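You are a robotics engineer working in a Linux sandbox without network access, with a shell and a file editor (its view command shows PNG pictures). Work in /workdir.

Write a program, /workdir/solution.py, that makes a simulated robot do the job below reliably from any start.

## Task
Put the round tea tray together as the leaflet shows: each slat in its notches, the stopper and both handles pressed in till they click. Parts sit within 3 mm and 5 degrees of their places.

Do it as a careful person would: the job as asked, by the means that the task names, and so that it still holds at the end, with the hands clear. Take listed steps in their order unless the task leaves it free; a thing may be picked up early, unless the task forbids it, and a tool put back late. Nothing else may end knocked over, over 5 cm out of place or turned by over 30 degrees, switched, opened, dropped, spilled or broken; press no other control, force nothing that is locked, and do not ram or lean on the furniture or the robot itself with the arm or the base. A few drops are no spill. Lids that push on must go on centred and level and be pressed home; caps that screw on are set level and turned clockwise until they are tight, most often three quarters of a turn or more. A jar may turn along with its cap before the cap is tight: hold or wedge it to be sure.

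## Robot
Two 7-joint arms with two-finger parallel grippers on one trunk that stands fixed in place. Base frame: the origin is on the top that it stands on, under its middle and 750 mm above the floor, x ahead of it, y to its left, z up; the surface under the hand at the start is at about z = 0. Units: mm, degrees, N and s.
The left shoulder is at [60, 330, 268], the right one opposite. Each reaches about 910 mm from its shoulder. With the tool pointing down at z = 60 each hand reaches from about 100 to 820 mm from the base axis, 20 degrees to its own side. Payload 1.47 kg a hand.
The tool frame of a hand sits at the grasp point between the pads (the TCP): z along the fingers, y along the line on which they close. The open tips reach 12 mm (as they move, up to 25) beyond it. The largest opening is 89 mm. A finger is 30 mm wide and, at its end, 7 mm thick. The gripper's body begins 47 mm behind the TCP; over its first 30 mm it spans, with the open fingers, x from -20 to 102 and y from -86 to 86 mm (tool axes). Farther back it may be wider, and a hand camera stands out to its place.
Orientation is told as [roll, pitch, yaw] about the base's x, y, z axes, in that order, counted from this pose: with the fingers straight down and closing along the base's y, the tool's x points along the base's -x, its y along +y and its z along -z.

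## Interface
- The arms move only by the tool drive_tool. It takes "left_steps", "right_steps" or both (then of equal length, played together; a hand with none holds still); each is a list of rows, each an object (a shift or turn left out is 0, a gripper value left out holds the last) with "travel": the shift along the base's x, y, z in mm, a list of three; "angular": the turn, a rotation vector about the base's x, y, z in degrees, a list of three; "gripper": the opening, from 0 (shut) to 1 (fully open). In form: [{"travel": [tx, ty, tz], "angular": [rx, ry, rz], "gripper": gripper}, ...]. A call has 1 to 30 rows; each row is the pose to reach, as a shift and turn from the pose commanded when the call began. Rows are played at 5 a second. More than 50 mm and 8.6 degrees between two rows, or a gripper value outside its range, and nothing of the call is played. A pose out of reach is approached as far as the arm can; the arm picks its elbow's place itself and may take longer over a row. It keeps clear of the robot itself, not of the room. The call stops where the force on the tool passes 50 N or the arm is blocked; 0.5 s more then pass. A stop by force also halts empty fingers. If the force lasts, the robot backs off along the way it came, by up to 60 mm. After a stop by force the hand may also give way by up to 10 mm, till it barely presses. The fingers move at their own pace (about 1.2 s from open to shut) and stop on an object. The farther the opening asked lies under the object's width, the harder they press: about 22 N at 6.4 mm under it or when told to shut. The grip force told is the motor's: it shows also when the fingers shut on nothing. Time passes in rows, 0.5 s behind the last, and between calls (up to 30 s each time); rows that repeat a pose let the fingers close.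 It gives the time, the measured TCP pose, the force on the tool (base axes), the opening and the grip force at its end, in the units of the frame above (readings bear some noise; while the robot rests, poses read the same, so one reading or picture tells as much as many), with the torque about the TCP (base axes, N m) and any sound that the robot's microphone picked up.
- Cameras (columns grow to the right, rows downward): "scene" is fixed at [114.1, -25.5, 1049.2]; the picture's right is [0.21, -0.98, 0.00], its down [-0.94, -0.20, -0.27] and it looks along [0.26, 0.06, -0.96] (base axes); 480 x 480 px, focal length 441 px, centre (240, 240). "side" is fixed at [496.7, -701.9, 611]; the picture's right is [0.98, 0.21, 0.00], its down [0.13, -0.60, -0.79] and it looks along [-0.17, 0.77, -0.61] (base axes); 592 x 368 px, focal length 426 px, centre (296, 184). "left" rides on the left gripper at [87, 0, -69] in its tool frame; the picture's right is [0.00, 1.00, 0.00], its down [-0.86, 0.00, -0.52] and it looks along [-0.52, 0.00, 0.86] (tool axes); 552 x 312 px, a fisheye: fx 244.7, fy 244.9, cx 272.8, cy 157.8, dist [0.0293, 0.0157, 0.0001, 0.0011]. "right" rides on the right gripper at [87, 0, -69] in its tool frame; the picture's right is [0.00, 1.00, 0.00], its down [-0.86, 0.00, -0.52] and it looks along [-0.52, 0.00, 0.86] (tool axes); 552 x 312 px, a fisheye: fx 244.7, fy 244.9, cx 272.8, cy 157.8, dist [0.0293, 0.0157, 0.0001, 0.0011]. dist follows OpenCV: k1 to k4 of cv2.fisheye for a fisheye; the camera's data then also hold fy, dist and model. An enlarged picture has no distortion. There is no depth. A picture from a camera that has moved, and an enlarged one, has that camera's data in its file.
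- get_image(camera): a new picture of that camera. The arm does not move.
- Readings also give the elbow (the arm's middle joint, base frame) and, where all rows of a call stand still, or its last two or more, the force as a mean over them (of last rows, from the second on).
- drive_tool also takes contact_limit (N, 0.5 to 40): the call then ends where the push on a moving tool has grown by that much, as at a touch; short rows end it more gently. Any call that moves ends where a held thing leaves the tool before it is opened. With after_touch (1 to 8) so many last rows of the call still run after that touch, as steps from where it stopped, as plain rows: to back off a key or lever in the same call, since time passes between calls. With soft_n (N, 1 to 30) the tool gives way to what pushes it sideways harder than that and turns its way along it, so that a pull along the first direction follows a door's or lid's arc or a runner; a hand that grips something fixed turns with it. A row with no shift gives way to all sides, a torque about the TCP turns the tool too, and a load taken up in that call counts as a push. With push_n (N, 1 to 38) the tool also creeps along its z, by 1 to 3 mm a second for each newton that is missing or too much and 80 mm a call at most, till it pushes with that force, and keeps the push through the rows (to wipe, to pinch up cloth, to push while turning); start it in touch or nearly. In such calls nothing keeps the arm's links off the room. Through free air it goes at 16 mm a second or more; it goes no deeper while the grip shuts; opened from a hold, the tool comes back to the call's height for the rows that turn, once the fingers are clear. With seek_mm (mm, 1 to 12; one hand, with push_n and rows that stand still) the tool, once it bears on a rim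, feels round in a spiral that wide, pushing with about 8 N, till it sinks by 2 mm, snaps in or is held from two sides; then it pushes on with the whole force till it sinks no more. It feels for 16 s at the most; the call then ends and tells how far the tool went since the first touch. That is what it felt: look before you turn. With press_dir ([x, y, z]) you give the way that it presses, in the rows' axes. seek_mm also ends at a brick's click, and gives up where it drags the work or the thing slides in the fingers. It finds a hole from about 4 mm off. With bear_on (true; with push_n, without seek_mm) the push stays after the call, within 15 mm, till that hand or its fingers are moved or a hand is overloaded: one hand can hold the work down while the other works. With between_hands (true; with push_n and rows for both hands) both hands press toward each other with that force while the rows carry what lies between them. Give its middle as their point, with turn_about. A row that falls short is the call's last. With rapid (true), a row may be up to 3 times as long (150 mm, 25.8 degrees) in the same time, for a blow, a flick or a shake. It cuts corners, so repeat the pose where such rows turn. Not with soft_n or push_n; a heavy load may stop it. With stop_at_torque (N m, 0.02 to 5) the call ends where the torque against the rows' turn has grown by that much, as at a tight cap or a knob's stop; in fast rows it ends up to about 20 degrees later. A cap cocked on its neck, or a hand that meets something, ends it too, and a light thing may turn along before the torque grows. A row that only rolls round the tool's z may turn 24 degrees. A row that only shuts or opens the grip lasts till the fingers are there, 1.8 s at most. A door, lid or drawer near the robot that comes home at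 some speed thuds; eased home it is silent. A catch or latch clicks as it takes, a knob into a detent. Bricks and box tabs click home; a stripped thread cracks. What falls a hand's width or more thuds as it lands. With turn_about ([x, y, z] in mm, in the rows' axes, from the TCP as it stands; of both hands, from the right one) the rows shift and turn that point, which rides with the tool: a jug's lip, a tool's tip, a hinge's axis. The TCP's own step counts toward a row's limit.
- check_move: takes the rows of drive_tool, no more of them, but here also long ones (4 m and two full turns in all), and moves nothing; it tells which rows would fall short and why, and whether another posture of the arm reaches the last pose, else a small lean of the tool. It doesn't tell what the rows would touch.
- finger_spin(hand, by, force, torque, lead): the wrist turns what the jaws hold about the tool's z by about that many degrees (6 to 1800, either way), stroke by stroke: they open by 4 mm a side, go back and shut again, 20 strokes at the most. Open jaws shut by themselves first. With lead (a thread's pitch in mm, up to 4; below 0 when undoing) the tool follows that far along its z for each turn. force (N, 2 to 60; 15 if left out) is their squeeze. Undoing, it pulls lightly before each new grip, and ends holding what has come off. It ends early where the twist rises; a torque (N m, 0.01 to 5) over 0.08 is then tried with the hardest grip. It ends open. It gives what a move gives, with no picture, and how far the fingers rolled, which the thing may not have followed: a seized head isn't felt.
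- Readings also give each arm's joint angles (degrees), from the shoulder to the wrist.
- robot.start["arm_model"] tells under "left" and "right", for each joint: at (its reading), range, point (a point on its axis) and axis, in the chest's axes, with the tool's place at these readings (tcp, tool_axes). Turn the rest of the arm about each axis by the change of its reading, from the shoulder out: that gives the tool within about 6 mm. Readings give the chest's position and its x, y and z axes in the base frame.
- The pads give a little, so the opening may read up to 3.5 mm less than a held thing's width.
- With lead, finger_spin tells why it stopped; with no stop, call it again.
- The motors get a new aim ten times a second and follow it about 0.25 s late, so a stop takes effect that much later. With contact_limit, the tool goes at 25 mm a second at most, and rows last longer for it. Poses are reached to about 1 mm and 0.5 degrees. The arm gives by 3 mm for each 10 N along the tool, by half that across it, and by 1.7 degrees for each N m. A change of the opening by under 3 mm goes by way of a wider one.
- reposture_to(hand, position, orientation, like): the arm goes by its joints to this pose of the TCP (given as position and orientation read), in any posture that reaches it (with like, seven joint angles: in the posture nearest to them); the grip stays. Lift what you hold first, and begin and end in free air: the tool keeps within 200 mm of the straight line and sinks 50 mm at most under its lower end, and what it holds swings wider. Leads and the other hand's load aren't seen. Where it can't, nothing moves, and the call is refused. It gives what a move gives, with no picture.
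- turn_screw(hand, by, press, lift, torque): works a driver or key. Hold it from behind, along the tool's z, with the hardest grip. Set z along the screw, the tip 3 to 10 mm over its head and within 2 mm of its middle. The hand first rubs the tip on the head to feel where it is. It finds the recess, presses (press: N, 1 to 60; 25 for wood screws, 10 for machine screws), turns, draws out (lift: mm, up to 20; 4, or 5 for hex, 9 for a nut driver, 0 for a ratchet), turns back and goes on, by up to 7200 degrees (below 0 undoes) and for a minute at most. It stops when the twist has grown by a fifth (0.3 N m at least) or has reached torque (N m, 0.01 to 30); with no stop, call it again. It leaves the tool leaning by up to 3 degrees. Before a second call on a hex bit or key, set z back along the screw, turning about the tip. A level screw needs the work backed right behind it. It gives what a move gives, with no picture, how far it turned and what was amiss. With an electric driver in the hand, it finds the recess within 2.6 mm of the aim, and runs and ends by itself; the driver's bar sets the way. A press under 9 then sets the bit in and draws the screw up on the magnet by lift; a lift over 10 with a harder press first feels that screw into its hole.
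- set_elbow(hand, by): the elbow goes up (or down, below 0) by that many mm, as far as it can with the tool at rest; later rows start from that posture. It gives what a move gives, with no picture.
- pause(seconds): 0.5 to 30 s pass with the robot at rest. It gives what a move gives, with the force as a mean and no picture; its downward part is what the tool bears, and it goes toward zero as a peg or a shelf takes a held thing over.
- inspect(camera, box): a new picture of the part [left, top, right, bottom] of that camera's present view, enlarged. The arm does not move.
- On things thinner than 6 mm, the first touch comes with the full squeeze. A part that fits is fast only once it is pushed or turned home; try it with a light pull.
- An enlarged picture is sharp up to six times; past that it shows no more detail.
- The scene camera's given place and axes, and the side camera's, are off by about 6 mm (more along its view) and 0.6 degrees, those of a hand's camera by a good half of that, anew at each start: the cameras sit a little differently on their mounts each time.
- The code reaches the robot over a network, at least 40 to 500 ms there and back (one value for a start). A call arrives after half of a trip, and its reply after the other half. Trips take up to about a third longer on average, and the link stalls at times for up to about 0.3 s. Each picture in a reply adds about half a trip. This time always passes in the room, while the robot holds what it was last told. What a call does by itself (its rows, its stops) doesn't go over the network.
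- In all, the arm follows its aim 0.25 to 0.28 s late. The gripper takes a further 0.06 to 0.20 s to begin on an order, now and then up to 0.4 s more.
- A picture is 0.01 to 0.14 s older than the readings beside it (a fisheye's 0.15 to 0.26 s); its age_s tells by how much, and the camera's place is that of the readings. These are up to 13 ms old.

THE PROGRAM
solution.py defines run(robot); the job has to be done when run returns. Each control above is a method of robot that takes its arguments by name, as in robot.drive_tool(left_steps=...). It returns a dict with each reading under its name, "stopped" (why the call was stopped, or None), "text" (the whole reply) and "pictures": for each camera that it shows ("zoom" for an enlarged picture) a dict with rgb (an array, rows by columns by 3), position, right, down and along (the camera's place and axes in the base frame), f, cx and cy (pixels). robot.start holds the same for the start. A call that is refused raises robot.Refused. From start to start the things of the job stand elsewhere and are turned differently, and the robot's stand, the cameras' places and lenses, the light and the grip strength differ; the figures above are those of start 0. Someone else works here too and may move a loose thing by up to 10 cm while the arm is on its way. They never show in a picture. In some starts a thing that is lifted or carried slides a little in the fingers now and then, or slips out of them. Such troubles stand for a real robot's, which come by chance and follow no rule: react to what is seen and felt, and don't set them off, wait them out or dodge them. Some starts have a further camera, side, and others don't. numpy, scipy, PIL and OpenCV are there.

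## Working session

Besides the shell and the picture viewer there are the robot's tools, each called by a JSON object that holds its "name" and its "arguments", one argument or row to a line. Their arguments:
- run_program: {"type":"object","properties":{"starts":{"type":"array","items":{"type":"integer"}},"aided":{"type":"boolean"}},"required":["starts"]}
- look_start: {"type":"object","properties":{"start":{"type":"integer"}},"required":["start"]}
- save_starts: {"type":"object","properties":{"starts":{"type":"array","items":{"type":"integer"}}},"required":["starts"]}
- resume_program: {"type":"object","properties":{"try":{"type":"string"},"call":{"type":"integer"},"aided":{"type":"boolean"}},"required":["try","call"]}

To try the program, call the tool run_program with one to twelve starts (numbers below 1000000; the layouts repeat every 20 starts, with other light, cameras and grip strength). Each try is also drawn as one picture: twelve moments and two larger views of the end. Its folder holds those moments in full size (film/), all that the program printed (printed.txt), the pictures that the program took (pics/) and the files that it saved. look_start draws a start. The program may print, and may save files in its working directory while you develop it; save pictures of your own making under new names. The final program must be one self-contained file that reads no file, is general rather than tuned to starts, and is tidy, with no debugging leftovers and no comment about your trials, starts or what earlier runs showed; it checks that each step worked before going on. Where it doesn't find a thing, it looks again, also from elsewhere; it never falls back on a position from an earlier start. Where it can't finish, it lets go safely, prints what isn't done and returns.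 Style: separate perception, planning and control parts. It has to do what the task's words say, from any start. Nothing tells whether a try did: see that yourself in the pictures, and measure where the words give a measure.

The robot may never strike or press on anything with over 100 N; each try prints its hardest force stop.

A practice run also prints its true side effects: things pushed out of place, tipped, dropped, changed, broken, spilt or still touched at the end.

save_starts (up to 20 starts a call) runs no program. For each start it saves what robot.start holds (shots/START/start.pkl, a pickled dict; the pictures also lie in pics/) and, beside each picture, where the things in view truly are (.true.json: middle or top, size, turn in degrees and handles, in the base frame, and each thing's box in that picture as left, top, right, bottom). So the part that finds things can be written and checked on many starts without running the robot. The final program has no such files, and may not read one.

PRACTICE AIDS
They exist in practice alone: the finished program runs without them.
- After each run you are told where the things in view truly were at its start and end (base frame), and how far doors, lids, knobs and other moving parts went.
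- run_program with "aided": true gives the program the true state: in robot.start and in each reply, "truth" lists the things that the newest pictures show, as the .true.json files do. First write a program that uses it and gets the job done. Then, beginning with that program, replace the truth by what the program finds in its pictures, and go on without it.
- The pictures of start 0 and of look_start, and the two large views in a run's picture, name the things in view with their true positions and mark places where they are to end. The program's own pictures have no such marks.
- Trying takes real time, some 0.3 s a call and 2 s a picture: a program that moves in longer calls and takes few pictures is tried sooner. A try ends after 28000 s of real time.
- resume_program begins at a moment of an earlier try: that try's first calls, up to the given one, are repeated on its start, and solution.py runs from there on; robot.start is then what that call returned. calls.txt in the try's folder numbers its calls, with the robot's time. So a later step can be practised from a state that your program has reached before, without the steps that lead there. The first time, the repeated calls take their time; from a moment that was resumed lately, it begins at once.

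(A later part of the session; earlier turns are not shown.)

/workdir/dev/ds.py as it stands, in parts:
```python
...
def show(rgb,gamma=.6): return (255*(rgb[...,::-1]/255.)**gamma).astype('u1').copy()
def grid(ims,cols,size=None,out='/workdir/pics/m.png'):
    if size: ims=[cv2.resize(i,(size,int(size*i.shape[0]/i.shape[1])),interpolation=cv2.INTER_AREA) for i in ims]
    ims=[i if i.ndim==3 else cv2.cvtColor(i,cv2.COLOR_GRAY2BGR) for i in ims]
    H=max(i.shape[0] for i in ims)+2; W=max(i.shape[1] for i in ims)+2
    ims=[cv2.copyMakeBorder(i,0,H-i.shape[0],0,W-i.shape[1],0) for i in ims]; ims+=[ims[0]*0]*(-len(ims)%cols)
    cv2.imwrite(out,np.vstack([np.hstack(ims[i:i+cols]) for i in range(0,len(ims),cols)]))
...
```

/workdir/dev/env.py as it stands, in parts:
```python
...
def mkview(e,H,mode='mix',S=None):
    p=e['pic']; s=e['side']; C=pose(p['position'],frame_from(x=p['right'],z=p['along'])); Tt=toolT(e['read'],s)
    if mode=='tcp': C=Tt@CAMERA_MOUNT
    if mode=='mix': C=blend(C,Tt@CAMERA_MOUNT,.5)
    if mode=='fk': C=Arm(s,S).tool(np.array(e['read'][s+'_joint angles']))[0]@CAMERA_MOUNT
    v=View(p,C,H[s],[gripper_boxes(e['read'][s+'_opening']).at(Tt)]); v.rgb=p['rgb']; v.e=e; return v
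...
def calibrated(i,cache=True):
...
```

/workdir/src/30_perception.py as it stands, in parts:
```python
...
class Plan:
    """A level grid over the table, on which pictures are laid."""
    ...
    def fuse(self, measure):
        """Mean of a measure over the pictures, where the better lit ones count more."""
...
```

```bash
cd /workdir; cat src/40_planning.py src/50_control.py
```

```text
# ======================================================================
# Planning: kinematics, clearance, routes and the choice of grips
# ======================================================================

class Setback(Exception):
    """A step did not work out; the job looks again and tries anew."""


class Terrain:
    """Height map of what the arms keep off, within a fence on either side."""

    CORNER = np.array([-250, -800])

    def __init__(self, fence, heights=None):
        self.fence = fence
        self.heights = np.zeros((1150, 1600), np.float32) if heights is None else heights

    def _cells(self, points):
        cells = np.rint(points[..., :2] - self.CORNER).astype(int)
        return np.clip(cells, 0, np.array(self.heights.shape) - 1)

    def plus(self, clouds, margin):
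        """This terrain with point clouds added, each grown sideways by margin."""
        heights = self.heights.copy()
        disc = cv2.getStructuringElement(cv2.MORPH_ELLIPSE, (2 * margin + 1,) * 2)
        for points in filter(len, clouds):
            cells = self._cells(points)
            low, high = np.maximum(cells.min(0) - margin, 0), cells.max(0) + margin + 1
            window = heights[low[0]:high[0], low[1]:high[1]]
            patch = np.zeros_like(window)
            np.maximum.at(patch, tuple((cells - low).T), points[:, 2])
            np.maximum(window, cv2.dilate(patch, disc), out=window)
        return Terrain(self.fence, heights)

    def clearance(self, points):
        cells = self._cells(points)
        above = points[..., 2] - self.heights[cells[..., 0], cells[..., 1]]
        return np.minimum(above, np.minimum(points[..., 1] - self.fence[0], self.fence[1] - points[..., 1]))


def column(centre, radius, height):
    """Points over the top of an upright cylinder."""
    return np.vstack([ring(r, height, int(3 * r) + 1, centre) for r in np.arange(radius, 0, -2.0)])


class Arm:
    """Kinematics and outer form of one arm; q holds any number of postures."""

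    LIMITS = np.array([(-158, 158), (-105, 105), (-158, 158), (15, 171), (-158, 158), (18, 160), (-156, 156)])
    HAND_BALLS = ((0, 0, -210, 45), (0, 0, -150, 55), (0, 0, -90, 58), (88, 0, -82, 28), (0, 0, -20, 35))

    def __init__(self, side, start):
        model = start["arm_model"][side]
        chest = pose(start["chest position"], np.array(start["chest axes"]).T)
        self.at = np.array(model["at"])
        self.points = apply(chest, model["point"])
        self.axes = unit(np.array(model["axis"]) @ chest[:3, :3].T)
        x, _, z = model["tool_axes"]
        self.tool_at = chest @ pose(model["tcp"], frame_from(x=x, z=z))
        self.shoulder = self.points[0]
        self.twists = np.zeros((7, 4, 4))
        for twist, axis, point in zip(self.twists, self.axes, self.points):
            twist[:3, :3] = np.cross(np.eye(3), axis)
            twist[:3, 3] = -np.cross(axis, point)
        self._shape_links()

    def _shape_links(self):
        shoulder, _, upper, elbow, wrist, _, flange = self.points
        forearm = wrist - 250 * self.axes[4] * np.sign((wrist - elbow) @ self.axes[4])
        tubes = ((1, shoulder, upper, 62), (2, elbow - 30 * self.axes[3], elbow + 30 * self.axes[3], 58),
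                 (3, elbow, forearm, 58), (4, forearm, wrist, 52), (5, wrist, flange, 52))
        balls = [(0, *(shoulder - z * Z), 66) for z in range(0, 260, 50)]
        for link, a, b, radius in tubes:
            balls += [(link, *p, radius) for p in np.linspace(a, b, int(np.linalg.norm(b - a) / 40) + 2)]
        balls += [(6, *apply(self.tool_at, ball[:3]), ball[3]) for ball in self.HAND_BALLS]
        balls = np.array(balls)
        self.ball_links, self.ball_centres, self.radii = balls[:, 0].astype(int), balls[:, 1:4], balls[:, 4]
        self.link_balls = (self.ball_links < 6) & (np.linalg.norm(self.ball_centres - shoulder, axis=1) > 100) \
            & (self.ball_links > 0)

    def _motions(self, q):
        turn = np.radians(np.atleast_2d(q) - self.at)[..., None, None]
        motions = np.eye(4) + np.sin(turn) * self.twists + (1 - np.cos(turn)) * (self.twists @ self.twists)
        for joint in range(1, 7):
            motions[:, joint] = motions[:, joint - 1] @ motions[:, joint]
        return motions

    def tool(self, q):
        return self._motions(q)[:, 6] @ self.tool_at

    def balls(self, q):
        motions = self._motions(q)[:, self.ball_links]
        return np.einsum("nbij,bj->nbi", motions[..., :3, :3], self.ball_centres) + motions[..., :3, 3]

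    def solve(self, T, q, rounds, hold_elbow=False):
        """Postures that reach T by the least joint motion from q, and which of them are usable."""
        q = np.array(q, float, ndmin=2)
        for _ in range(rounds):
            motions = self._motions(q)
            tool = motions[:, 6] @ self.tool_at
            turn = Rotation.from_matrix(T[:3, :3] @ tool[:, :3, :3].transpose(0, 2, 1)).as_rotvec()
            miss = np.hstack([(T[:3, 3] - tool[:, :3, 3]) / 200, turn])
            if np.abs(miss).max() < 5e-4:
                break
            axes = np.einsum("njab,jb->nja", motions[..., :3, :3], self.axes)
            points = np.einsum("njab,jb->nja", motions[..., :3, :3], self.points) + motions[..., :3, 3]
            J = np.concatenate([np.cross(axes, tool[:, None, :3, 3] - points) / 200, axes], axis=2)
            J[:, 2] *= not hold_elbow
            step = (J @ np.linalg.solve(J.transpose(0, 2, 1) @ J + 1e-3 * np.eye(6), miss[..., None]))[..., 0]
            q += np.degrees(step / np.maximum(np.abs(step).max(1, keepdims=True) / 0.5, 1))
        q = (q + 180) % 360 - 180
        return q, (np.abs(miss).max(1) < 3e-3) & ((q > self.LIMITS[:, 0]) & (q < self.LIMITS[:, 1])).all(1)

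    def follow(self, q, T):
        """The postures on the straight way from q to T, or None."""
        start, path = self.tool(q)[0], [q]
        distance, angle = gap(start, T)
        count = int(max(distance / 12, angle / 5)) + 1
        for share in np.arange(1, count + 1) / count:
            reached, usable = self.solve(blend(start, T, share), path[-1], 8)
            if not usable[0] or np.abs(reached[0] - path[-1]).max() > 20:
                return None
            path.append(reached[0])

    def raised(self, q, height):
        """Posture q with the tool lifted straight to that height, or None if it is there already."""
        T = self.tool(q)[0]
        goal = shifted(T, (height - T[2, 3]) * Z)
        q = self.solve(goal, q, 15)[0][0]
        return q if T[2, 3] < height - 10 and gap(self.tool(q)[0], goal)[0] < 3 else None

    def postures(self, T):
        """Usable postures for a tool pose, the easiest first."""
        facing = heading(apply(T, (0, 0, -280)) - self.shoulder) * np.sign(self.axes[0, 2])
        seeds = np.array([(facing - 0.6 * swing, -10, swing, 115, twist, 75, 0)
                          for swing in (0, 25, -25, 50, -50) for twist in (0, 75, -75)])
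        tools = self.tool(seeds)
        roll = np.degrees(np.arctan2(tools[:, :3, 1] @ T[:3, 0], tools[:, :3, 0] @ T[:3, 0]))
        seeds[:, 6] = roll * np.sign(self.axes[6] @ self.tool_at[:3, 2])
        q, usable = self.solve(T, seeds, 20, hold_elbow=True)
        q = q[usable]
        q = q[np.unique(np.rint(q / 10), axis=0, return_index=True)[1]]
        return q[np.argsort(self.strain(q))]

    def strain(self, q):
        middle, span = self.LIMITS.mean(1), np.ptp(self.LIMITS, axis=1) / 2
        return (q[..., 2] / 50) ** 2 + (q[..., 4] / 120) ** 2 + 2 * (((q - middle) / span) ** 8).sum(-1)


class Space:
    """Where one arm may go: over the terrain, clear of itself and of the other arm, with what it holds."""

    AROUND = np.vstack([ring(1, 0, 10), ring(0.7, -0.7, 6), -Z])

    def __init__(self, arm, terrain, opening, load=None, other=None, hands_meet=False):
        self.arm, self.terrain = arm, terrain
        self.skin = gripper_skin(round(opening))
        if load is not None:
            self.skin = np.vstack([self.skin, load])
        self.other, self.hands_meet = other, hands_meet

    def clearances(self, q):
        """For each posture, the room left at each of many places on the arm."""
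        arm = self.arm
        tools, balls = arm.tool(q), arm.balls(q)
        links = balls[:, arm.link_balls, None] + arm.radii[arm.link_balls, None, None] * self.AROUND
        hand = self.skin @ tools[:, :3, :3].transpose(0, 2, 1) + tools[:, None, :3, 3]
        rooms = [self.terrain.clearance(hand), self.terrain.clearance(links.reshape(len(tools), -1, 3)) - 10]
        outer, inner = arm.ball_links >= 5, arm.ball_links <= 1
        rooms.append(self._between(balls[:, outer], arm.radii[outer], balls[:, inner], arm.radii[inner]).min(2))
        if self.other is not None:
            partner, posture = self.other
            room = self._between(balls, arm.radii, partner.balls(posture), partner.radii) - 10
            if self.hands_meet:
                room[:, np.outer(arm.ball_links == 6, partner.ball_links == 6)] = np.inf
            rooms.append(room.min(2))
        return np.hstack(rooms)

    @staticmethod
    def _between(a, a_radii, b, b_radii):
        return np.linalg.norm(a[:, :, None] - b[:, None], axis=3) - a_radii[:, None] - b_radii

    def hand_room(self, T):
        return self.terrain.clearance(apply(T, self.skin)).min()

    def posture(self, T, margin, near=None, then=()):
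        """A clear posture at T from which the tool can go straight on through further poses, or None."""
        if self.hand_room(T) < margin:
            return None
        options = self.arm.postures(T)
        if near is not None and len(options):
            options = options[np.argsort(self.arm.strain(options) + np.abs(options - near).max(1) / 100)]
        for q in options:
            if self.clearances(q).min() >= margin and self.runs(q, then):
                return q
        return None

    def runs(self, q, poses):
        """Whether the arm's links stay clear while the tool goes straight through the poses."""
        for T in poses:
            path = self.arm.follow(q, T)
            if path is None or self.clearances(path)[:, len(self.skin):].min() < 0:
                return False
            q = path[-1]
        return True

    def route(self, start, goal, margin=20.0):
        """Postures that lead from start to goal by straight joint moves, or None."""
        needed = np.minimum(self.clearances(np.array([start, goal])).min(0) - 3, margin)

        def clear(a, b):
            steps = np.linspace(a, b, int(np.abs(b - a).max() / 2.5) + 2)
            return all((self.clearances(steps[k::4]) >= needed).all() for k in range(min(4, len(steps))))

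        for vias in self._detours(start, goal):
            stops = [start, *vias, goal]
            if all(clear(a, b) for a, b in zip(stops, stops[1:])):
                return [q for a, b in zip(stops, stops[1:]) for q in self._hops(a, b)]
        return None

    def _detours(self, start, goal):
        yield []
        for height in (110, 170, 240, 320):
            over = [self.arm.raised(q, height) for q in (start, (start + goal) / 2, goal)]
            for vias in ([over[1]], [over[0]], [over[2]], [over[0], over[2]]):
                if all(q is not None for q in vias):
                    yield vias
        chance = np.random.default_rng(0)
        for spread in np.linspace(10, 50, 80):
            via = np.clip((start + goal) / 2 + spread * chance.normal(size=7), *self.arm.LIMITS.T)
            yield [via]
            yield [q for q in (self.arm.raised(start, 200), via, self.arm.raised(goal, 200)) if q is not None]

    def _hops(self, a, b):
        """A joint move, halved until the tool keeps near the straight line."""
        places = self.arm.tool(np.linspace(a, b, 9))[:, :3, 3]
        stray = np.linalg.norm(places - np.linspace(places[0], places[-1], 9), axis=1).max()
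        if stray < 140 and places[:, 2].min() > places[[0, -1], 2].min() - 30:
            return [b]
        return self._hops(a, (a + b) / 2) + self._hops((a + b) / 2, b)
# ======================================================================
# Control: the two hands
# ======================================================================

class Link:
    """The robot, with its newest readings."""

    def __init__(self, robot):
        self.robot = robot
        self.readings = robot.start

    def call(self, name, **arguments):
        try:
            reply = getattr(self.robot, name)(**arguments)
        except self.robot.Refused as refusal:
            raise Setback(f"{name} was refused: {refusal}") from None
        if "left_position" in reply:
            self.readings = reply
        return reply


class Hand:
    """One arm with its gripper and its camera."""

    def __init__(self, link, side):
        self.link, self.side = link, side
        self.arm = Arm(side, link.robot.start)
        self.camera_error = np.zeros(6)
        self.lens = link.robot.start["pictures"][side]

    def _read(self, name):
        return np.array(self.link.readings[f"{self.side}_{name}"], float)

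    @property
    def T(self):
        turn = Rotation.from_euler("xyz", self._read("orientation"), degrees=True)
        return pose(self._read("position"), turn.as_matrix() @ TOOL_DOWN)

    @property
    def q(self):
        return self._read("joint angles")

    @property
    def opening(self):
        return float(self._read("opening"))

    def _drive(self, rows, **options):
        return self.link.call("drive_tool", **{f"{self.side}_steps": rows}, **options)

    def line(self, T, pace=30.0, opening=None, rest=1, **options):
        """Moves the tool straight to T, at most pace mm in a row; returns the reply."""
        shift, turn = T[:3, 3] - self.T[:3, 3], rotvec(T[:3, :3] @ self.T[:3, :3].T)
        count = min(int(max(np.linalg.norm(shift) / pace, np.linalg.norm(turn) / 7)) + 1, 30 - rest)
        shares = np.minimum(np.arange(1, count + rest + 1) / count, 1)
        rows = [{"travel": (s * shift).tolist(), "angular": (s * turn).tolist()} for s in shares]
        if opening is not None:
            rows[0]["gripper"] = float(np.clip(opening / FULL_OPENING, 0, 1))
        return self._drive(rows, **options)

    def open_to(self, opening):
        return self._drive([{"gripper": float(np.clip(opening / FULL_OPENING, 0, 1))}])

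    def hop(self, q, T=None):
        """Goes by the joints to posture q, at the tool pose T if one is given."""
        T = self.arm.tool(q)[0] if T is None else T
        angles = Rotation.from_matrix(T[:3, :3] @ TOOL_DOWN).as_euler("xyz", degrees=True)
        return self.link.call("reposture_to", hand=self.side, position=T[:3, 3].tolist(),
                              orientation=angles.tolist(), like=q.tolist())

    def travel(self, space, q):
        """Goes to posture q along a clear route."""
        route = space.route(self.q, q)
        if route is None:
            raise Setback(f"no clear way for the {self.side} hand")
        for stop in route:
            reply = self.hop(stop)
            if reply["stopped"] or np.abs(self.q - stop).max() > 25:
                raise Setback(f"the {self.side} hand was held up: {reply['stopped']}")

    def pixels(self, points):
        """Where points show in the hand camera's fisheye picture."""
        seen = apply(inv(nudged(self.T @ CAMERA_MOUNT, self.camera_error)), points)
        off = np.maximum(np.hypot(seen[:, 0], seen[:, 1]), 1e-9)
        angle = np.arctan2(off, seen[:, 2])
        bent = angle * (1 + sum(k * angle ** (2 * n + 2) for n, k in enumerate(self.lens["dist"])))
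        return (self.lens["cx"], self.lens["cy"]) + seen[:, :2] * (bent / off)[:, None] * self.lens["f"]

    def picture(self, points=None):
        """An enlarged picture that takes in the points, or else the middle of the view."""
        rows, columns = self.lens["rgb"].shape[:2]
        low, high = np.array([(columns - rows) / 2, 0]), np.array([(columns + rows) / 2, rows])
        if points is not None:
            pixels = self.pixels(points)
            low = np.clip(pixels.min(0), 0, (columns - 40, rows - 40))
            high = np.clip(pixels.max(0), low + 40, (columns, rows))
        box = [int(v) for v in (*low, *high)]
        return self.link.call("inspect", camera=self.side, box=box)["pictures"]["zoom"]
```

```bash
cd /workdir; cat dev/gather.py dev/env.py dev/ds.py dev/t_fit.py dev/t_one.py; cat truths.py mont.py
```

```text
import pickle, time
LOG=[]; TRUTH={}
class DevLink(Link):
    def call(self,name,**k):
        r=Link.call(self,name,**k)
        for t in (r.get('truth') or {}).get('things',[]) if isinstance(r.get('truth'),dict) else (r.get('truth') or []):
            if 'centre' in t: TRUTH[(t['name'],tuple(t['centre']))]=t
        return r
def viewpoint(target,distance,yaw,pitch):
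    R=tool_rotation(yaw,pitch); cam=R@CAMERA_MOUNT[:3,:3]
    return pose(np.asarray(target,float)-distance*(cam@unit((0,-.07,1)))-R@CAMERA_MOUNT[:3,3],R)
def run(robot):
    t0=time.time(); link=DevLink(robot); H={s:Hand(link,s) for s in('left','right')}
    def other(h): o=H['left' if h.side=='right' else 'right']; return (o.arm,o.q)
    def snap(h,tag,points=None,**k):
        before={a:b for a,b in link.readings.items() if a not in('pictures','truth','arm_model')}
        p=dict(h.picture(points)); p['rgb']=cv2.imencode('.png',p['rgb'])[1]
        after=None
        if tag=='tub':
            link.call('pause',seconds=.5); after={a:b for a,b in link.readings.items() if a not in('pictures','truth')}
        LOG.append(dict(tag=tag,side=h.side,pic=p,read=before,after=after,**k))
    def save(): pickle.dump((LOG,list(TRUTH.values()),{a:b for a,b in robot.start.items() if a!='pictures'}),open('log.pkl','wb'))
    reach=max((H['left'].arm.balls(H['left'].q)[0][:,1]+H['left'].arm.radii).max(),470)
    unknown=Terrain((-700,reach)); unknown.heights[450:]=280; unknown.heights[800:]=400
    for h in H.values():
        q=h.arm.raised(h.q,335)
        if q is not None: h.hop(q)
    def park(h,ter):
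        sp=Space(h.arm,ter,89,other=other(h)); q=sp.posture(pose(h.arm.shoulder+(250,0,70),tool_rotation(180)),10)
        h.travel(sp,q)
    try:
        for side,s in(('right',-1),('left',1)):
            h=H[side]
            for cam,look in(((430,130),400),((470,330),500),((400,330),290)):
                R=tool_rotation(180,31.2+np.degrees(np.arctan2(look-cam[0],450)))
                T=pose(np.array([cam[0],s*cam[1],450])-R@CAMERA_MOUNT[:3,3],R)
                sp=Space(h.arm,unknown,89,other=other(h))
                if side=='right' and cam[1]==130 and H['left'].T[1,3]<300: park(H['left'],unknown); sp=Space(h.arm,unknown,89,other=other(h))
                q=sp.posture(T,5,then=[shifted(T,(-40,0,0)),shifted(T,(0,s*40,0))])
                if q is None: print('no station',side,cam); continue
                h.travel(sp,q); snap(h,'survey',station=(side,cam),k=0)
                for k,d in((1,(-40,0,0)),(2,(0,s*40,0))):
                    h.line(shifted(T,d),pace=45); snap(h,'survey',station=(side,cam),k=k)
            park(h,unknown)
        print('survey',link.readings['clock'],time.time()-t0); save()
        things=list(TRUTH.values())
        k=[t for t in things if t['name']=='electric kettle'][0]; d=np.array(k['centre'][:2])-(511,-140)
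        tub=[t for t in things if 'tub' in t['name']]; c=np.array(tub[0]['centre'][:2] if tub else (302,0)+d,float); print('tub',tub[:1] and (tub[0]['centre'],tub[0]['yaw']),d)
        ter=Terrain((-700,535+d[1])).plus([column((511,-140)+d,65,150),column((505,-175)+d,45,245),column((497,-220)+d,20,160)]+[column((x,y)+d,40,72) for x in(468,568) for y in(-13,75)]+[column(c,115,45),column((30,0),60,900)],12)
        ter.heights[int(250+600+d[0]):,800-160+int(d[1]):800+380+int(d[1])]=340
        ter.heights[int(250+600+d[0]):,800+420+int(d[1]):]=260
        ter.heights=np.maximum(ter.heights,40)
        def views(h,target,dist,opts,n,tag,pts,apart=25,**k):
            nat=heading(target-h.arm.shoulder)+180; done=[]
            for yaw,pitch,*far in opts:
                T=viewpoint(target,dist*(far or [1])[0],nat+yaw,pitch); dirn=(T@CAMERA_MOUNT)[:3,2]
                if any(angle_between(dirn,e)<apart for e in done): continue
                if tag=='part' and ter.clearance(np.linspace(target,(T@CAMERA_MOUNT)[:3,3],20)[6:]).min()<0: continue
                sp=Space(h.arm,ter,89,other=other(h)); q=sp.posture(T,12,near=h.q)
                if q is None: continue
                try: h.travel(sp,q)
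                except Setback as e: print(tag,e); continue
                snap(h,tag,pts,**k); done.append(dirn)
                if len(done)==n: break
            if len(done)<n: print('few views',tag,target,len(done))
        parts=[t for t in things if any(t['name'].endswith(n) for n in('slat','bearer','handle','stopper'))]
        print(len(parts),'parts')
        for side in('right','left'):
            h=H[side]; c3=np.r_[c,25]
            views(h,c3,270,[(-110,5),(-55,50),(0,0),(55,50),(110,5),(55,-10),(-55,-10),(0,35)],5,'tub',ring(125,25,16,c),apart=15)
            for t in sorted(parts,key=lambda t:heading(np.array(t['centre'])-h.arm.shoulder)):
                if (t['centre'][1]>c[1])!=(side=='left'): continue
                p=np.array(t['centre'],float); r=max(t['size'])/2+20
                views(h,p,150+r*.8,sorted(itertools.product(range(-140,141,20),(0,20,40,55,-15,-30),(1,1.25,1.5,1.9)),key=lambda o:(o[0]/70)**2+((o[1]-10)/35)**2+(o[2]-1)*6),3,'part',ring(r,p[2],16,p),truth=t)
            park(h,ter); save()
    finally:
        save(); print('end',link.readings['clock'],time.time()-t0,time.process_time(),len(LOG))
import sys,time; sys.path.insert(0,'/workdir/dev')
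from ds import *
for f in ['00_head','10_geometry','20_shapes','30_perception','40_planning']: exec(compile(open(f'/workdir/src/{f}.py').read(),f,'exec'))
cv2.setNumThreads(1)
class FakeHand:
    def __init__(s,side): s.side=side; s.camera_error=np.zeros(6)
def toolT(r,s): return pose(r[s+'_position'],Rotation.from_euler('xyz',r[s+'_orientation'],degrees=True).as_matrix()@TOOL_DOWN)
def mkview(e,H,mode='mix',S=None):
    p=e['pic']; s=e['side']; C=pose(p['position'],frame_from(x=p['right'],z=p['along'])); Tt=toolT(e['read'],s)
    if mode=='tcp': C=Tt@CAMERA_MOUNT
    if mode=='mix': C=blend(C,Tt@CAMERA_MOUNT,.5)
    if mode=='fk': C=Arm(s,S).tool(np.array(e['read'][s+'_joint angles']))[0]@CAMERA_MOUNT
    v=View(p,C,H[s],[gripper_boxes(e['read'][s+'_opening']).at(Tt)]); v.rgb=p['rgb']; v.e=e; return v
def shift_of(T):
    return np.array([t for t in T if t['name']=='electric kettle'][0]['centre'][:2])-(511,-140)
def hands(): return {s:FakeHand(s) for s in('left','right')}
import os
def calibrated(i,cache=True):
    L,T,S=layout(i); H=hands(); fn=f'/workdir/dev/cal_{i}.pkl'
    if cache and os.path.exists(fn): e,tub=pickle.load(open(fn,'rb'))
    else:
        T0=spot_tub([mkview(e,H) for e in L if e['tag']=='survey' and e['k']==0]); e={}
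        for s in H:
            f=measure_tub(T0,[mkview(e,H) for e in L if e['tag']=='tub' and e['side']==s],rough=True,calibrate=True); e[s]=f.mount; tub=f.T
            print(i,s,round(f.support,2),f.T[:2,3]-shift_of(T)-(302,0),end=' ')
        print(); pickle.dump((e,tub),open(fn,'wb'))
    for s in H: H[s].camera_error=e[s]
    return L,T,S,H,tub
def shape_of(name):
    return {'red drain stopper':STOPPER,'notched bearer':BEARER,'brass handle':HANDLE}.get(name) or [s for s in SLATS if s.name==name][0]
def overlay(v,fits,size=None,crop=True):
    im=show(v.rgb); U=[]
    for f,c in zip(fits,[(0,0,255),(255,255,0),(0,255,0)]*9):
        px=silhouette(f.T,v,v.T,f.shape)[1]; U.append(px)
        for u in px: cv2.circle(im,tuple(int(round(x*8)) for x in u),5,c,-1,cv2.LINE_AA,3)
    return im
def describe(f):
    T=f.T; return f"{T[:3,3].round(1)} yaw {heading(T[:,0]):.1f} tilt {angle_between(T[:3,2],Z):.1f} s {f.support:.2f} l {f.length:.0f}"
import pickle,glob,cv2,numpy as np
def load(run):
    L,T,S=pickle.load(open(f'/workdir/runs/{run}/log.pkl','rb'))
    for e in L: e['pic']['rgb']=cv2.imdecode(e['pic']['rgb'],1)
    return L,T,S
def show(rgb,gamma=.6): return (255*(rgb[...,::-1]/255.)**gamma).astype('u1').copy()
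def grid(ims,cols,size=None,out='/workdir/pics/m.png'):
    if size: ims=[cv2.resize(i,(size,int(size*i.shape[0]/i.shape[1])),interpolation=cv2.INTER_AREA) for i in ims]
    ims=[i if i.ndim==3 else cv2.cvtColor(i,cv2.COLOR_GRAY2BGR) for i in ims]
    H=max(i.shape[0] for i in ims)+2; W=max(i.shape[1] for i in ims)+2
    ims=[cv2.copyMakeBorder(i,0,H-i.shape[0],0,W-i.shape[1],0) for i in ims]; ims+=[ims[0]*0]*(-len(ims)%cols)
    cv2.imwrite(out,np.vstack([np.hstack(ims[i:i+cols]) for i in range(0,len(ims),cols)]))
RUNS={int(r.split('start')[1]):r.split('/')[-1] for r in sorted(glob.glob('/workdir/runs/00[678]_start*'))}
def layout(i): return load(RUNS[i])
PARTS=('slat','bearer','handle','stopper')
def parts(T): return [t for t in T if t['name'].endswith(PARTS)]
np.set_printoptions(precision=2,suppress=True,linewidth=200)
from env import *
def hyps(sh,c,yaw):
    if sh.kind=='slat': return [pose(c,rot(yaw*Z)@rot(r*X)) for r in(0,90)]
    if sh.kind=='bearer': return [pose(c,rot(yaw*Z)@rot(r*X)) for r in(0,90,-90)]
    if sh.kind=='handle': return [pose(c,rot(a*Z)) for a in range(0,180,30)]+[pose(c,rot(a*Z)@rot(90*X)) for a in range(0,360,30)]
    return [pose(c),pose(c,rot(180*X))]+[pose(c,rot(a*Z)@rot(t*X)) for a in range(0,360,45) for t in(40,100)]
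exec(os.environ.get("SET",""))
rng=np.random.default_rng(0); ims=[]; R={}
for i in map(int,sys.argv[2:]):
    L,T,S,H,tub=calibrated(i)
    for t in parts(T):
        if not t['name'].endswith(tuple(sys.argv[1].split(','))): continue
        V=[mkview(e,H) for e in L if e['tag']=='part' and e['truth']['centre']==t['centre']][:2]
        if len(V)<2: continue
        sh=shape_of(t['name']); c=np.array(t['centre']); t0=time.time()
        F=sorted([fit_part(sh,h,V,(9,5,3,2,2,2) if sh.kind in('slat','bearer') else (6,5,4,3,2,2)) for h in hyps(sh,c+rng.normal(size=3)*1.5,t['yaw'])],key=lambda f:-f.support)
        f=F[0]; alt=[g for g in F if sh.error(g.T,f.T)[1]>20]; tilt=angle_between(f.T[:3,2],Z); tt=t['tilt']
        if sh.kind=='slat': tilt=min(tilt,180-tilt); tt=min(tt,180-tt)
        err=f.T[:3,3]-c; m=f.support-(alt[0].support if alt else 0)
        R.setdefault(sh.name,[]).append((*err,tilt-tt,f.support,m,time.time()-t0))
        if np.abs(err).max()>2 or abs(tilt-tt)>7 or m<.03 or f.support<.5:
            print(i,t['name'],c,t['tilt'],describe(f),'margin %.2f'%m); ims+=[overlay(v,[f]) for v in V]
for k,r in R.items(): r=np.array(r); print(k,len(r),'med',np.median(r,0),'sd',r[:,:4].std(0),'min',r[:,4:6].min(0))
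if ims: grid(ims[:12],4,400)
from env import *
ims=[]
for a in sys.argv[1:]:
    i,x,y=map(int,a.split(',')); L,T,S,H,tub=calibrated(i)
    t=min(parts(T),key=lambda t:np.hypot(t['centre'][0]-x,t['centre'][1]-y)); sh=shape_of(t['name'])
    V=[mkview(e,H) for e in L if e['tag']=='part' and e['truth']['centre']==t['centre']][:2]
    f=fit_part(sh,pose(t['centre'],rot(t['yaw']*Z)@rot((90 if 60<t['tilt']<120 else 0)*X)),V,(10,8,6,4,3,2,2)); print(t['centre'],describe(f))
    for v in V:
        w=v.log@tint_of(sh); ims+=[overlay(v,[f]),np.clip(110+(w-np.median(w))*300,0,255).astype('u1')]
grid(ims,4,470)
import json,glob,sys
for s in range(20):
    seen={}
    for f in sorted(glob.glob(f'shots/{s}/pics/*.true.json')):
        for t in json.load(open(f))['things']:
            seen[(t['name'],tuple(t['centre']))]=t
    print('---',s)
    for k in sorted(seen):
        t=seen[k]
        if 'kettle lid' in k[0]: continue
        print('  ',t['name'],t['centre'],t.get('size'),t.get('yaw'),t.get('tilt'),t.get('foot_top_z'))
import sys,cv2,numpy as np
def mont(files,out,cols=3,size=600,gamma=1.0):
    ims=[]
    for f in files:
        i=cv2.imread(f) if isinstance(f,str) else f
        s=size/max(i.shape[:2]); i=cv2.resize(i,None,fx=s,fy=s,interpolation=cv2.INTER_CUBIC)
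        if gamma!=1: i=(255*(i/255.)**gamma).astype(np.uint8)
        if isinstance(f,str): cv2.putText(i,f.split('/')[-1][:-4],(3,14),0,0.5,(0,255,255),1)
        ims.append(i)
    H=max(i.shape[0] for i in ims); W=max(i.shape[1] for i in ims)
    ims=[cv2.copyMakeBorder(i,0,H-i.shape[0],0,W-i.shape[1],cv2.BORDER_CONSTANT) for i in ims]
    cols=min(cols,len(ims))
    while len(ims)%cols: ims.append(np.zeros_like(ims[0]))
    cv2.imwrite(out,np.vstack([np.hstack(ims[k:k+cols]) for k in range(0,len(ims),cols)]))
if __name__=='__main__':
    mont(sys.argv[5:],sys.argv[1],int(sys.argv[2]),int(sys.argv[3]),float(sys.argv[4]))
```

View /workdir/start0/pics/000_scene.png

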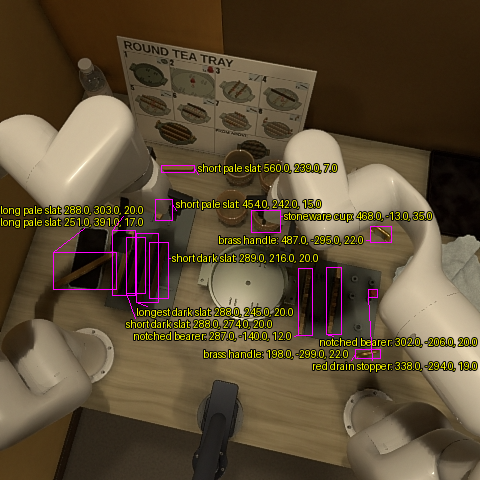

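```bash
cd /workdir; python truths.py 2>&1 | head -150
```

```text
--- 0
   brass handle [198.0, -299.0, 22.0] [11.0, 53.0, 43.0] -156.0 0 [0.0, 43.0]
   brass handle [487.0, -295.0, 22.0] [11.0, 53.0, 43.0] -26.0 0 [0.0, 43.0]
   electric kettle [511.0, -140.0, 74.0] [172.0, 124.0, 147.0] -99.0 0 [0.0, 147.0]
   long pale slat [251.0, 391.0, 17.0] [161.0, 13.0, 14.0] 133.0 0 [10.0, 24.0]
   long pale slat [288.0, 303.0, 20.0] [161.0, 13.0, 14.0] 0.0 0 [13.0, 27.0]
   longest dark slat [288.0, 245.0, 20.0] [168.0, 13.0, 14.0] 0.0 0 [13.0, 27.0]
   notched bearer [287.0, -140.0, 12.0] [158.0, 8.0, 24.0] -179.0 0 [0.0, 24.0]
   notched bearer [302.0, -206.0, 20.0] [158.0, 8.0, 24.0] 0.0 0 [8.0, 32.0]
   red drain stopper [338.0, -294.0, 19.0] [19.0, 19.0, 22.0] -90.0 0 [8.0, 30.0]
   short dark slat [288.0, 274.0, 20.0] [138.0, 13.0, 14.0] 0.0 0 [13.0, 27.0]
   short dark slat [289.0, 216.0, 20.0] [138.0, 13.0, 14.0] 0.0 0 [13.0, 27.0]
   short pale slat [454.0, 242.0, 15.0] [84.0, 13.0, 14.0] -15.0 90 [8.0, 21.0]
   short pale slat [560.0, 239.0, 7.0] [84.0, 13.0, 14.0] -78.0 0 [0.0, 14.0]
   stoneware cup [468.0, -13.0, 35.0] [75.0, 77.0, 71.0] 111.0 0 [0.0, 71.0]
--- 1
   brass handle [196.0, -355.0, 22.0] [11.0, 53.0, 43.0] -132.0 0 [0.0, 43.0]
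   brass handle [342.0, -248.0, 31.0] [11.0, 53.0, 43.0] -90.0 0 [10.0, 53.0]
   electric kettle [511.0, -140.0, 74.0] [172.0, 124.0, 147.0] -99.0 0 [0.0, 147.0]
   long pale slat [317.0, 288.0, 20.0] [161.0, 13.0, 14.0] 0.0 0 [13.0, 27.0]
   long pale slat [439.0, 324.0, 7.0] [161.0, 13.0, 14.0] 1.0 0 [0.0, 14.0]
   longest dark slat [317.0, 230.0, 20.0] [168.0, 13.0, 14.0] 0.0 0 [13.0, 27.0]
   notched bearer [302.0, -206.0, 20.0] [158.0, 8.0, 24.0] 0.0 0 [8.0, 32.0]
   notched bearer [416.0, -227.0, 12.0] [158.0, 8.0, 24.0] 90.0 0 [0.0, 24.0]
   red drain stopper [167.0, -209.0, 9.0] [19.0, 19.0, 22.0] 61.0 100 [-5.0, 22.0]
   short dark slat [317.0, 201.0, 20.0] [138.0, 13.0, 14.0] 0.0 0 [13.0, 27.0]
   short dark slat [319.0, 164.0, 20.0] [138.0, 13.0, 14.0] 7.0 0 [13.0, 27.0]
   short pale slat [276.0, 383.0, 17.0] [84.0, 13.0, 14.0] -15.0 0 [10.0, 24.0]
   short pale slat [553.0, 203.0, 7.0] [84.0, 13.0, 14.0] 70.0 0 [0.0, 14.0]
   slat board [362.0, 230.0, 7.0] [160.0, 310.0, 13.0] -90.0 0 [0.0, 13.0]
--- 2
   brass handle [209.0, -243.0, 11.0] [11.0, 53.0, 43.0] -167.0 82 [-2.0, 25.0]
   brass handle [343.0, -294.0, 14.0] [11.0, 53.0, 43.0] -33.0 68 [-4.0, 32.0]
   earbud case [432.0, 446.0, 7.0] [62.0, 46.0, 14.0] -66.0 0 [0.0, 14.0]
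   earbud case lid [432.0, 446.0, 20.0] None None None None
   long pale slat [317.0, 288.0, 20.0] [161.0, 13.0, 14.0] 0.0 0 [13.0, 27.0]
   long pale slat [403.0, 174.0, 18.0] [161.0, 13.0, 14.0] -172.0 2 [8.0, 29.0]
   longest dark slat [317.0, 230.0, 20.0] [168.0, 13.0, 14.0] 0.0 0 [13.0, 27.0]
   notched bearer [309.0, -199.0, 20.0] [158.0, 8.0, 24.0] -6.0 0 [8.0, 32.0]
   notched bearer [312.0, -163.0, 20.0] [158.0, 8.0, 24.0] -6.0 0 [8.0, 32.0]
   red drain stopper [257.0, -298.0, 19.0] [19.0, 19.0, 22.0] -82.0 0 [8.0, 30.0]
   short dark slat [315.0, 396.0, 17.0] [138.0, 13.0, 14.0] 146.0 0 [10.0, 24.0]
   short dark slat [317.0, 259.0, 20.0] [138.0, 13.0, 14.0] 0.0 0 [13.0, 27.0]
   short pale slat [513.0, 323.0, 7.0] [84.0, 13.0, 14.0] -4.0 90 [0.0, 13.0]
   short pale slat [561.0, 205.0, 7.0] [84.0, 13.0, 14.0] 116.0 0 [0.0, 14.0]
--- 3
   brass handle [300.0, -241.0, 31.0] [11.0, 53.0, 43.0] -89.0 0 [10.0, 53.0]
   brass handle [318.0, -272.0, 30.0] [11.0, 53.0, 43.0] -87.0 0 [8.0, 51.0]
   electric kettle [461.0, -140.0, 74.0] [172.0, 124.0, 147.0] -99.0 0 [0.0, 147.0]
   long pale slat [226.0, 319.0, 13.0] [161.0, 13.0, 14.0] 13.0 16 [-1.0, 26.0]
   long pale slat [267.0, 172.0, 20.0] [161.0, 13.0, 14.0] 0.0 0 [13.0, 27.0]
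   longest dark slat [484.0, 262.0, 7.0] [168.0, 13.0, 14.0] 87.0 0 [0.0, 14.0]
   notched bearer [258.0, -164.0, 20.0] [158.0, 8.0, 24.0] 1.0 0 [8.0, 32.0]
   notched bearer [259.0, -200.0, 20.0] [158.0, 8.0, 24.0] 1.0 0 [8.0, 32.0]
   red drain stopper [151.0, -248.0, 11.0] [19.0, 19.0, 22.0] -159.0 0 [0.0, 22.0]
   short dark slat [267.0, 201.0, 20.0] [138.0, 13.0, 14.0] 0.0 0 [13.0, 27.0]
   short dark slat [267.0, 259.0, 20.0] [138.0, 13.0, 14.0] 0.0 0 [13.0, 27.0]
   short pale slat [403.0, 296.0, 15.0] [84.0, 13.0, 14.0] 179.0 0 [8.0, 22.0]
   short pale slat [417.0, 191.0, 18.0] [84.0, 13.0, 14.0] -148.0 8 [8.0, 29.0]
   stoneware cup [418.0, -13.0, 35.0] [75.0, 77.0, 71.0] 111.0 0 [0.0, 71.0]
--- 4
   brass handle [205.0, -362.0, 22.0] [11.0, 53.0, 43.0] 37.0 0 [0.0, 43.0]
   brass handle [517.0, -307.0, 22.0] [11.0, 53.0, 43.0] 130.0 0 [0.0, 43.0]
   electric kettle [511.0, -140.0, 74.0] [172.0, 124.0, 147.0] -99.0 0 [0.0, 147.0]
   long pale slat [253.0, 136.0, 7.0] [161.0, 13.0, 14.0] -178.0 90 [0.0, 13.0]
   long pale slat [375.0, 282.0, 19.0] [161.0, 13.0, 14.0] 3.0 3 [8.0, 30.0]
   longest dark slat [269.0, 240.0, 20.0] [168.0, 13.0, 14.0] -1.0 4 [6.0, 33.0]
   notched bearer [281.0, -163.0, 20.0] [158.0, 8.0, 24.0] 3.0 0 [8.0, 32.0]
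   notched bearer [283.0, -199.0, 20.0] [158.0, 8.0, 24.0] 3.0 0 [8.0, 32.0]
   red drain stopper [280.0, -304.0, 19.0] [19.0, 19.0, 22.0] -80.0 0 [8.0, 30.0]
   short dark slat [256.0, 378.0, 17.0] [138.0, 13.0, 14.0] 29.0 0 [10.0, 24.0]
   short dark slat [317.0, 201.0, 20.0] [138.0, 13.0, 14.0] 0.0 0 [13.0, 27.0]
   short pale slat [459.0, 227.0, 15.0] [84.0, 13.0, 14.0] -176.0 0 [8.0, 22.0]
   short pale slat [558.0, 206.0, 7.0] [84.0, 13.0, 14.0] -50.0 0 [0.0, 14.0]
   stoneware cup [468.0, -13.0, 35.0] [75.0, 77.0, 71.0] 111.0 0 [0.0, 71.0]
--- 5
   bottle cap [650.0, 523.0, 174.0] [31.0, 31.0, 14.0] -52.0 0 [167.0, 182.0]
   brass handle [181.0, -311.0, 22.0] [11.0, 53.0, 43.0] 39.0 0 [0.0, 43.0]
   brass handle [225.0, -260.0, 10.0] [11.0, 53.0, 43.0] -39.0 86 [-2.0, 22.0]
   earbud case lid [382.0, 496.0, 20.0] None None None None
   long pale slat [267.0, 222.0, 20.0] [161.0, 13.0, 14.0] 0.0 0 [13.0, 27.0]
   long pale slat [267.0, 338.0, 20.0] [161.0, 13.0, 14.0] 0.0 0 [13.0, 27.0]
   longest dark slat [267.0, 280.0, 20.0] [168.0, 13.0, 14.0] 0.0 0 [13.0, 27.0]
   notched bearer [170.0, -177.0, 20.0] [158.0, 8.0, 24.0] -172.0 0 [8.0, 32.0]
   notched bearer [230.0, -116.0, 20.0] [158.0, 8.0, 24.0] 9.0 0 [8.0, 32.0]
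   red drain stopper [323.0, -281.0, 11.0] [19.0, 19.0, 22.0] -53.0 180 [0.0, 22.0]
   short dark slat [221.0, 438.0, 17.0] [138.0, 13.0, 14.0] -30.0 0 [10.0, 24.0]
   short dark slat [267.0, 251.0, 20.0] [138.0, 13.0, 14.0] 0.0 0 [13.0, 27.0]
   short pale slat [388.0, 253.0, 20.0] [84.0, 13.0, 14.0] -117.0 8 [8.0, 32.0]
   short pale slat [480.0, 237.0, 12.0] [84.0, 13.0, 14.0] 118.0 14 [-1.0, 25.0]
--- 6
   brass handle [407.0, -73.0, 22.0] [11.0, 53.0, 43.0] 4.0 0 [0.0, 43.0]
   brass handle [455.0, -187.0, 22.0] [11.0, 53.0, 43.0] 48.0 0 [0.0, 43.0]
   electric kettle [511.0, -40.0, 74.0] [172.0, 124.0, 147.0] -99.0 0 [0.0, 147.0]
   long pale slat [288.0, 490.0, 17.0] [161.0, 13.0, 14.0] -164.0 0 [10.0, 24.0]
   long pale slat [338.0, 391.0, 20.0] [161.0, 13.0, 14.0] 0.0 0 [13.0, 27.0]
   longest dark slat [338.0, 333.0, 20.0] [168.0, 13.0, 14.0] 0.0 0 [13.0, 27.0]
   notched bearer [207.0, -239.0, 12.0] [158.0, 8.0, 24.0] 178.0 0 [0.0, 24.0]
   notched bearer [300.0, -40.0, 4.0] [158.0, 8.0, 24.0] 0.0 90 [0.0, 8.0]
   red drain stopper [222.0, -161.0, 19.0] [19.0, 19.0, 22.0] -135.0 0 [8.0, 30.0]
   short dark slat [248.0, 288.0, 17.0] [138.0, 13.0, 14.0] -9.0 4 [4.0, 29.0]
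   short dark slat [338.0, 362.0, 20.0] [138.0, 13.0, 14.0] 0.0 0 [13.0, 27.0]
   short pale slat [457.0, 357.0, 20.0] [84.0, 13.0, 14.0] 75.0 0 [13.0, 27.0]
   short pale slat [561.0, 323.0, 12.0] [84.0, 13.0, 14.0] 180.0 7 [0.0, 24.0]
   stoneware cup [469.0, 87.0, 35.0] [75.0, 77.0, 71.0] 111.0 0 [0.0, 71.0]
--- 7
   brass handle [222.0, -205.0, 9.0] [11.0, 53.0, 43.0] -148.0 92 [-2.0, 20.0]
   brass handle [391.0, -194.0, 30.0] [11.0, 53.0, 43.0] 97.0 0 [8.0, 51.0]
   earbud case [432.0, 546.0, 7.0] [62.0, 46.0, 14.0] -66.0 0 [0.0, 14.0]
   earbud case lid [432.0, 546.0, 20.0] None None None None
   long pale slat [183.0, 312.0, 7.0] [161.0, 13.0, 14.0] -97.0 90 [0.0, 13.0]
   long pale slat [317.0, 388.0, 20.0] [161.0, 13.0, 14.0] 0.0 0 [13.0, 27.0]
   longest dark slat [317.0, 330.0, 20.0] [168.0, 13.0, 14.0] 0.0 0 [13.0, 27.0]
   notched bearer [250.0, -41.0, 12.0] [158.0, 8.0, 24.0] -1.0 0 [0.0, 24.0]
   notched bearer [317.0, -118.0, 20.0] [158.0, 8.0, 24.0] 4.0 0 [8.0, 32.0]
   red drain stopper [305.0, -194.0, 19.0] [19.0, 19.0, 22.0] -53.0 0 [8.0, 30.0]
   short dark slat [210.0, 448.0, 7.0] [138.0, 13.0, 14.0] -2.0 90 [0.0, 13.0]
   short dark slat [317.0, 359.0, 20.0] [138.0, 13.0, 14.0] 0.0 0 [13.0, 27.0]
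   short pale slat [494.0, 362.0, 19.0] [84.0, 13.0, 14.0] -157.0 14 [6.0, 31.0]
   short pale slat [519.0, 300.0, 15.0] [84.0, 13.0, 14.0] -172.0 11 [0.0, 30.0]
--- 8
   brass handle [223.0, -242.0, 11.0] [11.0, 53.0, 43.0] 36.0 81 [-2.0, 25.0]
   brass handle [501.0, -306.0, 22.0] [11.0, 53.0, 43.0] -98.0 0 [0.0, 43.0]
   earbud case lid [432.0, 446.0, 20.0] None None None None
   long pale slat [317.0, 172.0, 20.0] [161.0, 13.0, 14.0] 0.0 0 [13.0, 27.0]
   long pale slat [317.0, 288.0, 20.0] [161.0, 13.0, 14.0] 0.0 0 [13.0, 27.0]
   longest dark slat [317.0, 230.0, 20.0] [168.0, 13.0, 14.0] 0.0 0 [13.0, 27.0]
   notched bearer [311.0, -165.0, 20.0] [158.0, 8.0, 24.0] 0.0 0 [8.0, 32.0]
   notched bearer [312.0, -201.0, 20.0] [158.0, 8.0, 24.0] 0.0 0 [8.0, 32.0]
   red drain stopper [389.0, -341.0, 11.0] [19.0, 19.0, 22.0] 6.0 180 [0.0, 22.0]
   short dark slat [317.0, 201.0, 20.0] [138.0, 13.0, 14.0] 0.0 0 [13.0, 27.0]
   short dark slat [317.0, 259.0, 20.0] [138.0, 13.0, 14.0] 0.0 0 [13.0, 27.0]
   short pale slat [290.0, 412.0, 17.0] [84.0, 13.0, 14.0] 83.0 0 [10.0, 24.0]
   short pale slat [466.0, 326.0, 7.0] [84.0, 13.0, 14.0] 176.0 0 [0.0, 14.0]
   stoneware cup [468.0, -13.0, 35.0] [75.0, 77.0, 71.0] 111.0 0 [0.0, 71.0]
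   stoneware cup [469.0, 75.0, 35.0] [75.0, 77.0, 71.0] 44.0 0 [0.0, 71.0]
--- 9
   brass handle [389.0, -327.0, 30.0] [11.0, 53.0, 43.0] -170.0 0 [8.0, 51.0]
   brass handle [512.0, -332.0, 22.0] [11.0, 53.0, 43.0] 5.0 0 [0.0, 43.0]
   electric kettle [511.0, -190.0, 74.0] [172.0, 124.0, 147.0] -99.0 0 [0.0, 147.0]
   long pale slat [229.0, 290.0, 19.0] [161.0, 13.0, 14.0] 141.0 2 [10.0, 28.0]
   long pale slat [315.0, 127.0, 20.0] [161.0, 13.0, 14.0] -1.0 0 [13.0, 27.0]
   longest dark slat [316.0, 185.0, 20.0] [168.0, 13.0, 14.0] -1.0 0 [13.0, 27.0]
   notched bearer [201.0, -345.0, 12.0] [158.0, 8.0, 24.0] -77.0 0 [0.0, 24.0]
   notched bearer [287.0, -301.0, 20.0] [158.0, 8.0, 24.0] 94.0 0 [8.0, 32.0]
   red drain stopper [385.0, -256.0, 19.0] [19.0, 19.0, 22.0] 6.0 0 [8.0, 30.0]
   short dark slat [316.0, 156.0, 20.0] [138.0, 13.0, 14.0] -1.0 0 [13.0, 27.0]
   short dark slat [316.0, 214.0, 20.0] [138.0, 13.0, 14.0] -1.0 0 [13.0, 27.0]
   short pale slat [343.0, 373.0, 13.0] [84.0, 13.0, 14.0] 11.0 8 [0.0, 25.0]
   short pale slat [566.0, 171.0, 7.0] [84.0, 13.0, 14.0] 123.0 0 [0.0, 14.0]
```

```bash
cd /workdir/dev; (timeout 560 python t_fit.py handle $(seq 0 19) > /tmp/h.txt 2>&1; cp ../pics/m.png ../pics/mh.png) & (sleep 1; timeout 560 python t_fit.py stopper $(seq 0 19) > /tmp/s.txt 2>&1; cp ../pics/m.png ../pics/ms.png); wait; cat /tmp/h.txt /tmp/s.txt
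```

```text
handle 40 med [-0.19  0.27 -0.02  0.9   0.82  0.58  1.55] sd [0.4  0.52 0.55 0.9 ] min [0.7  0.28]
11 red drain stopper [ 334. -342.    9.] 100 [ 333.3 -340.6    6.6] yaw 2.9 tilt 99.1 s 0.65 l 76 margin 0.32
stopper 19 med [ 0.04  0.23 -0.41  1.46  0.85  0.33  0.79] sd [0.35 0.56 0.71 1.3 ] min [0.65 0.13]
```

```bash
cd /workdir/dev; cat > t_det0.py <<'E'
from env import *
ims=[]
for i in map(int,sys.argv[1:]):
    L,T,S,H,tub=calibrated(i)
    V=[mkview(e,H) for e in L if e['tag']=='survey' and e['k']==0]
    t0=time.time(); plan=Plan(V,18,cell=1.5); 
    rgb=np.dstack([plan.fuse(lambda log,seen:log[...,c]-np.median((log@LIGHT)[seen])) for c in range(3)])
    im=show(np.clip(np.exp(rgb)*80,0,255))
    out=[im]
    for w in (PALE,DARK):
        m=plan.fuse(lambda log,seen:log@w)
        th=m-cv2.morphologyEx(cv2.GaussianBlur(m,(0,0),.8),cv2.MORPH_OPEN,cv2.getStructuringElement(2,(19,19)))
        out.append(np.clip(th*600,0,255).astype('u1'))
    print(time.time()-t0,im.shape)
    ims+=[o[::-1,::-1].copy() for o in out]
grid(ims,2,900)
E
python t_det0.py 7
```

```text
0.4848308563232422 (440, 886, 3)
```

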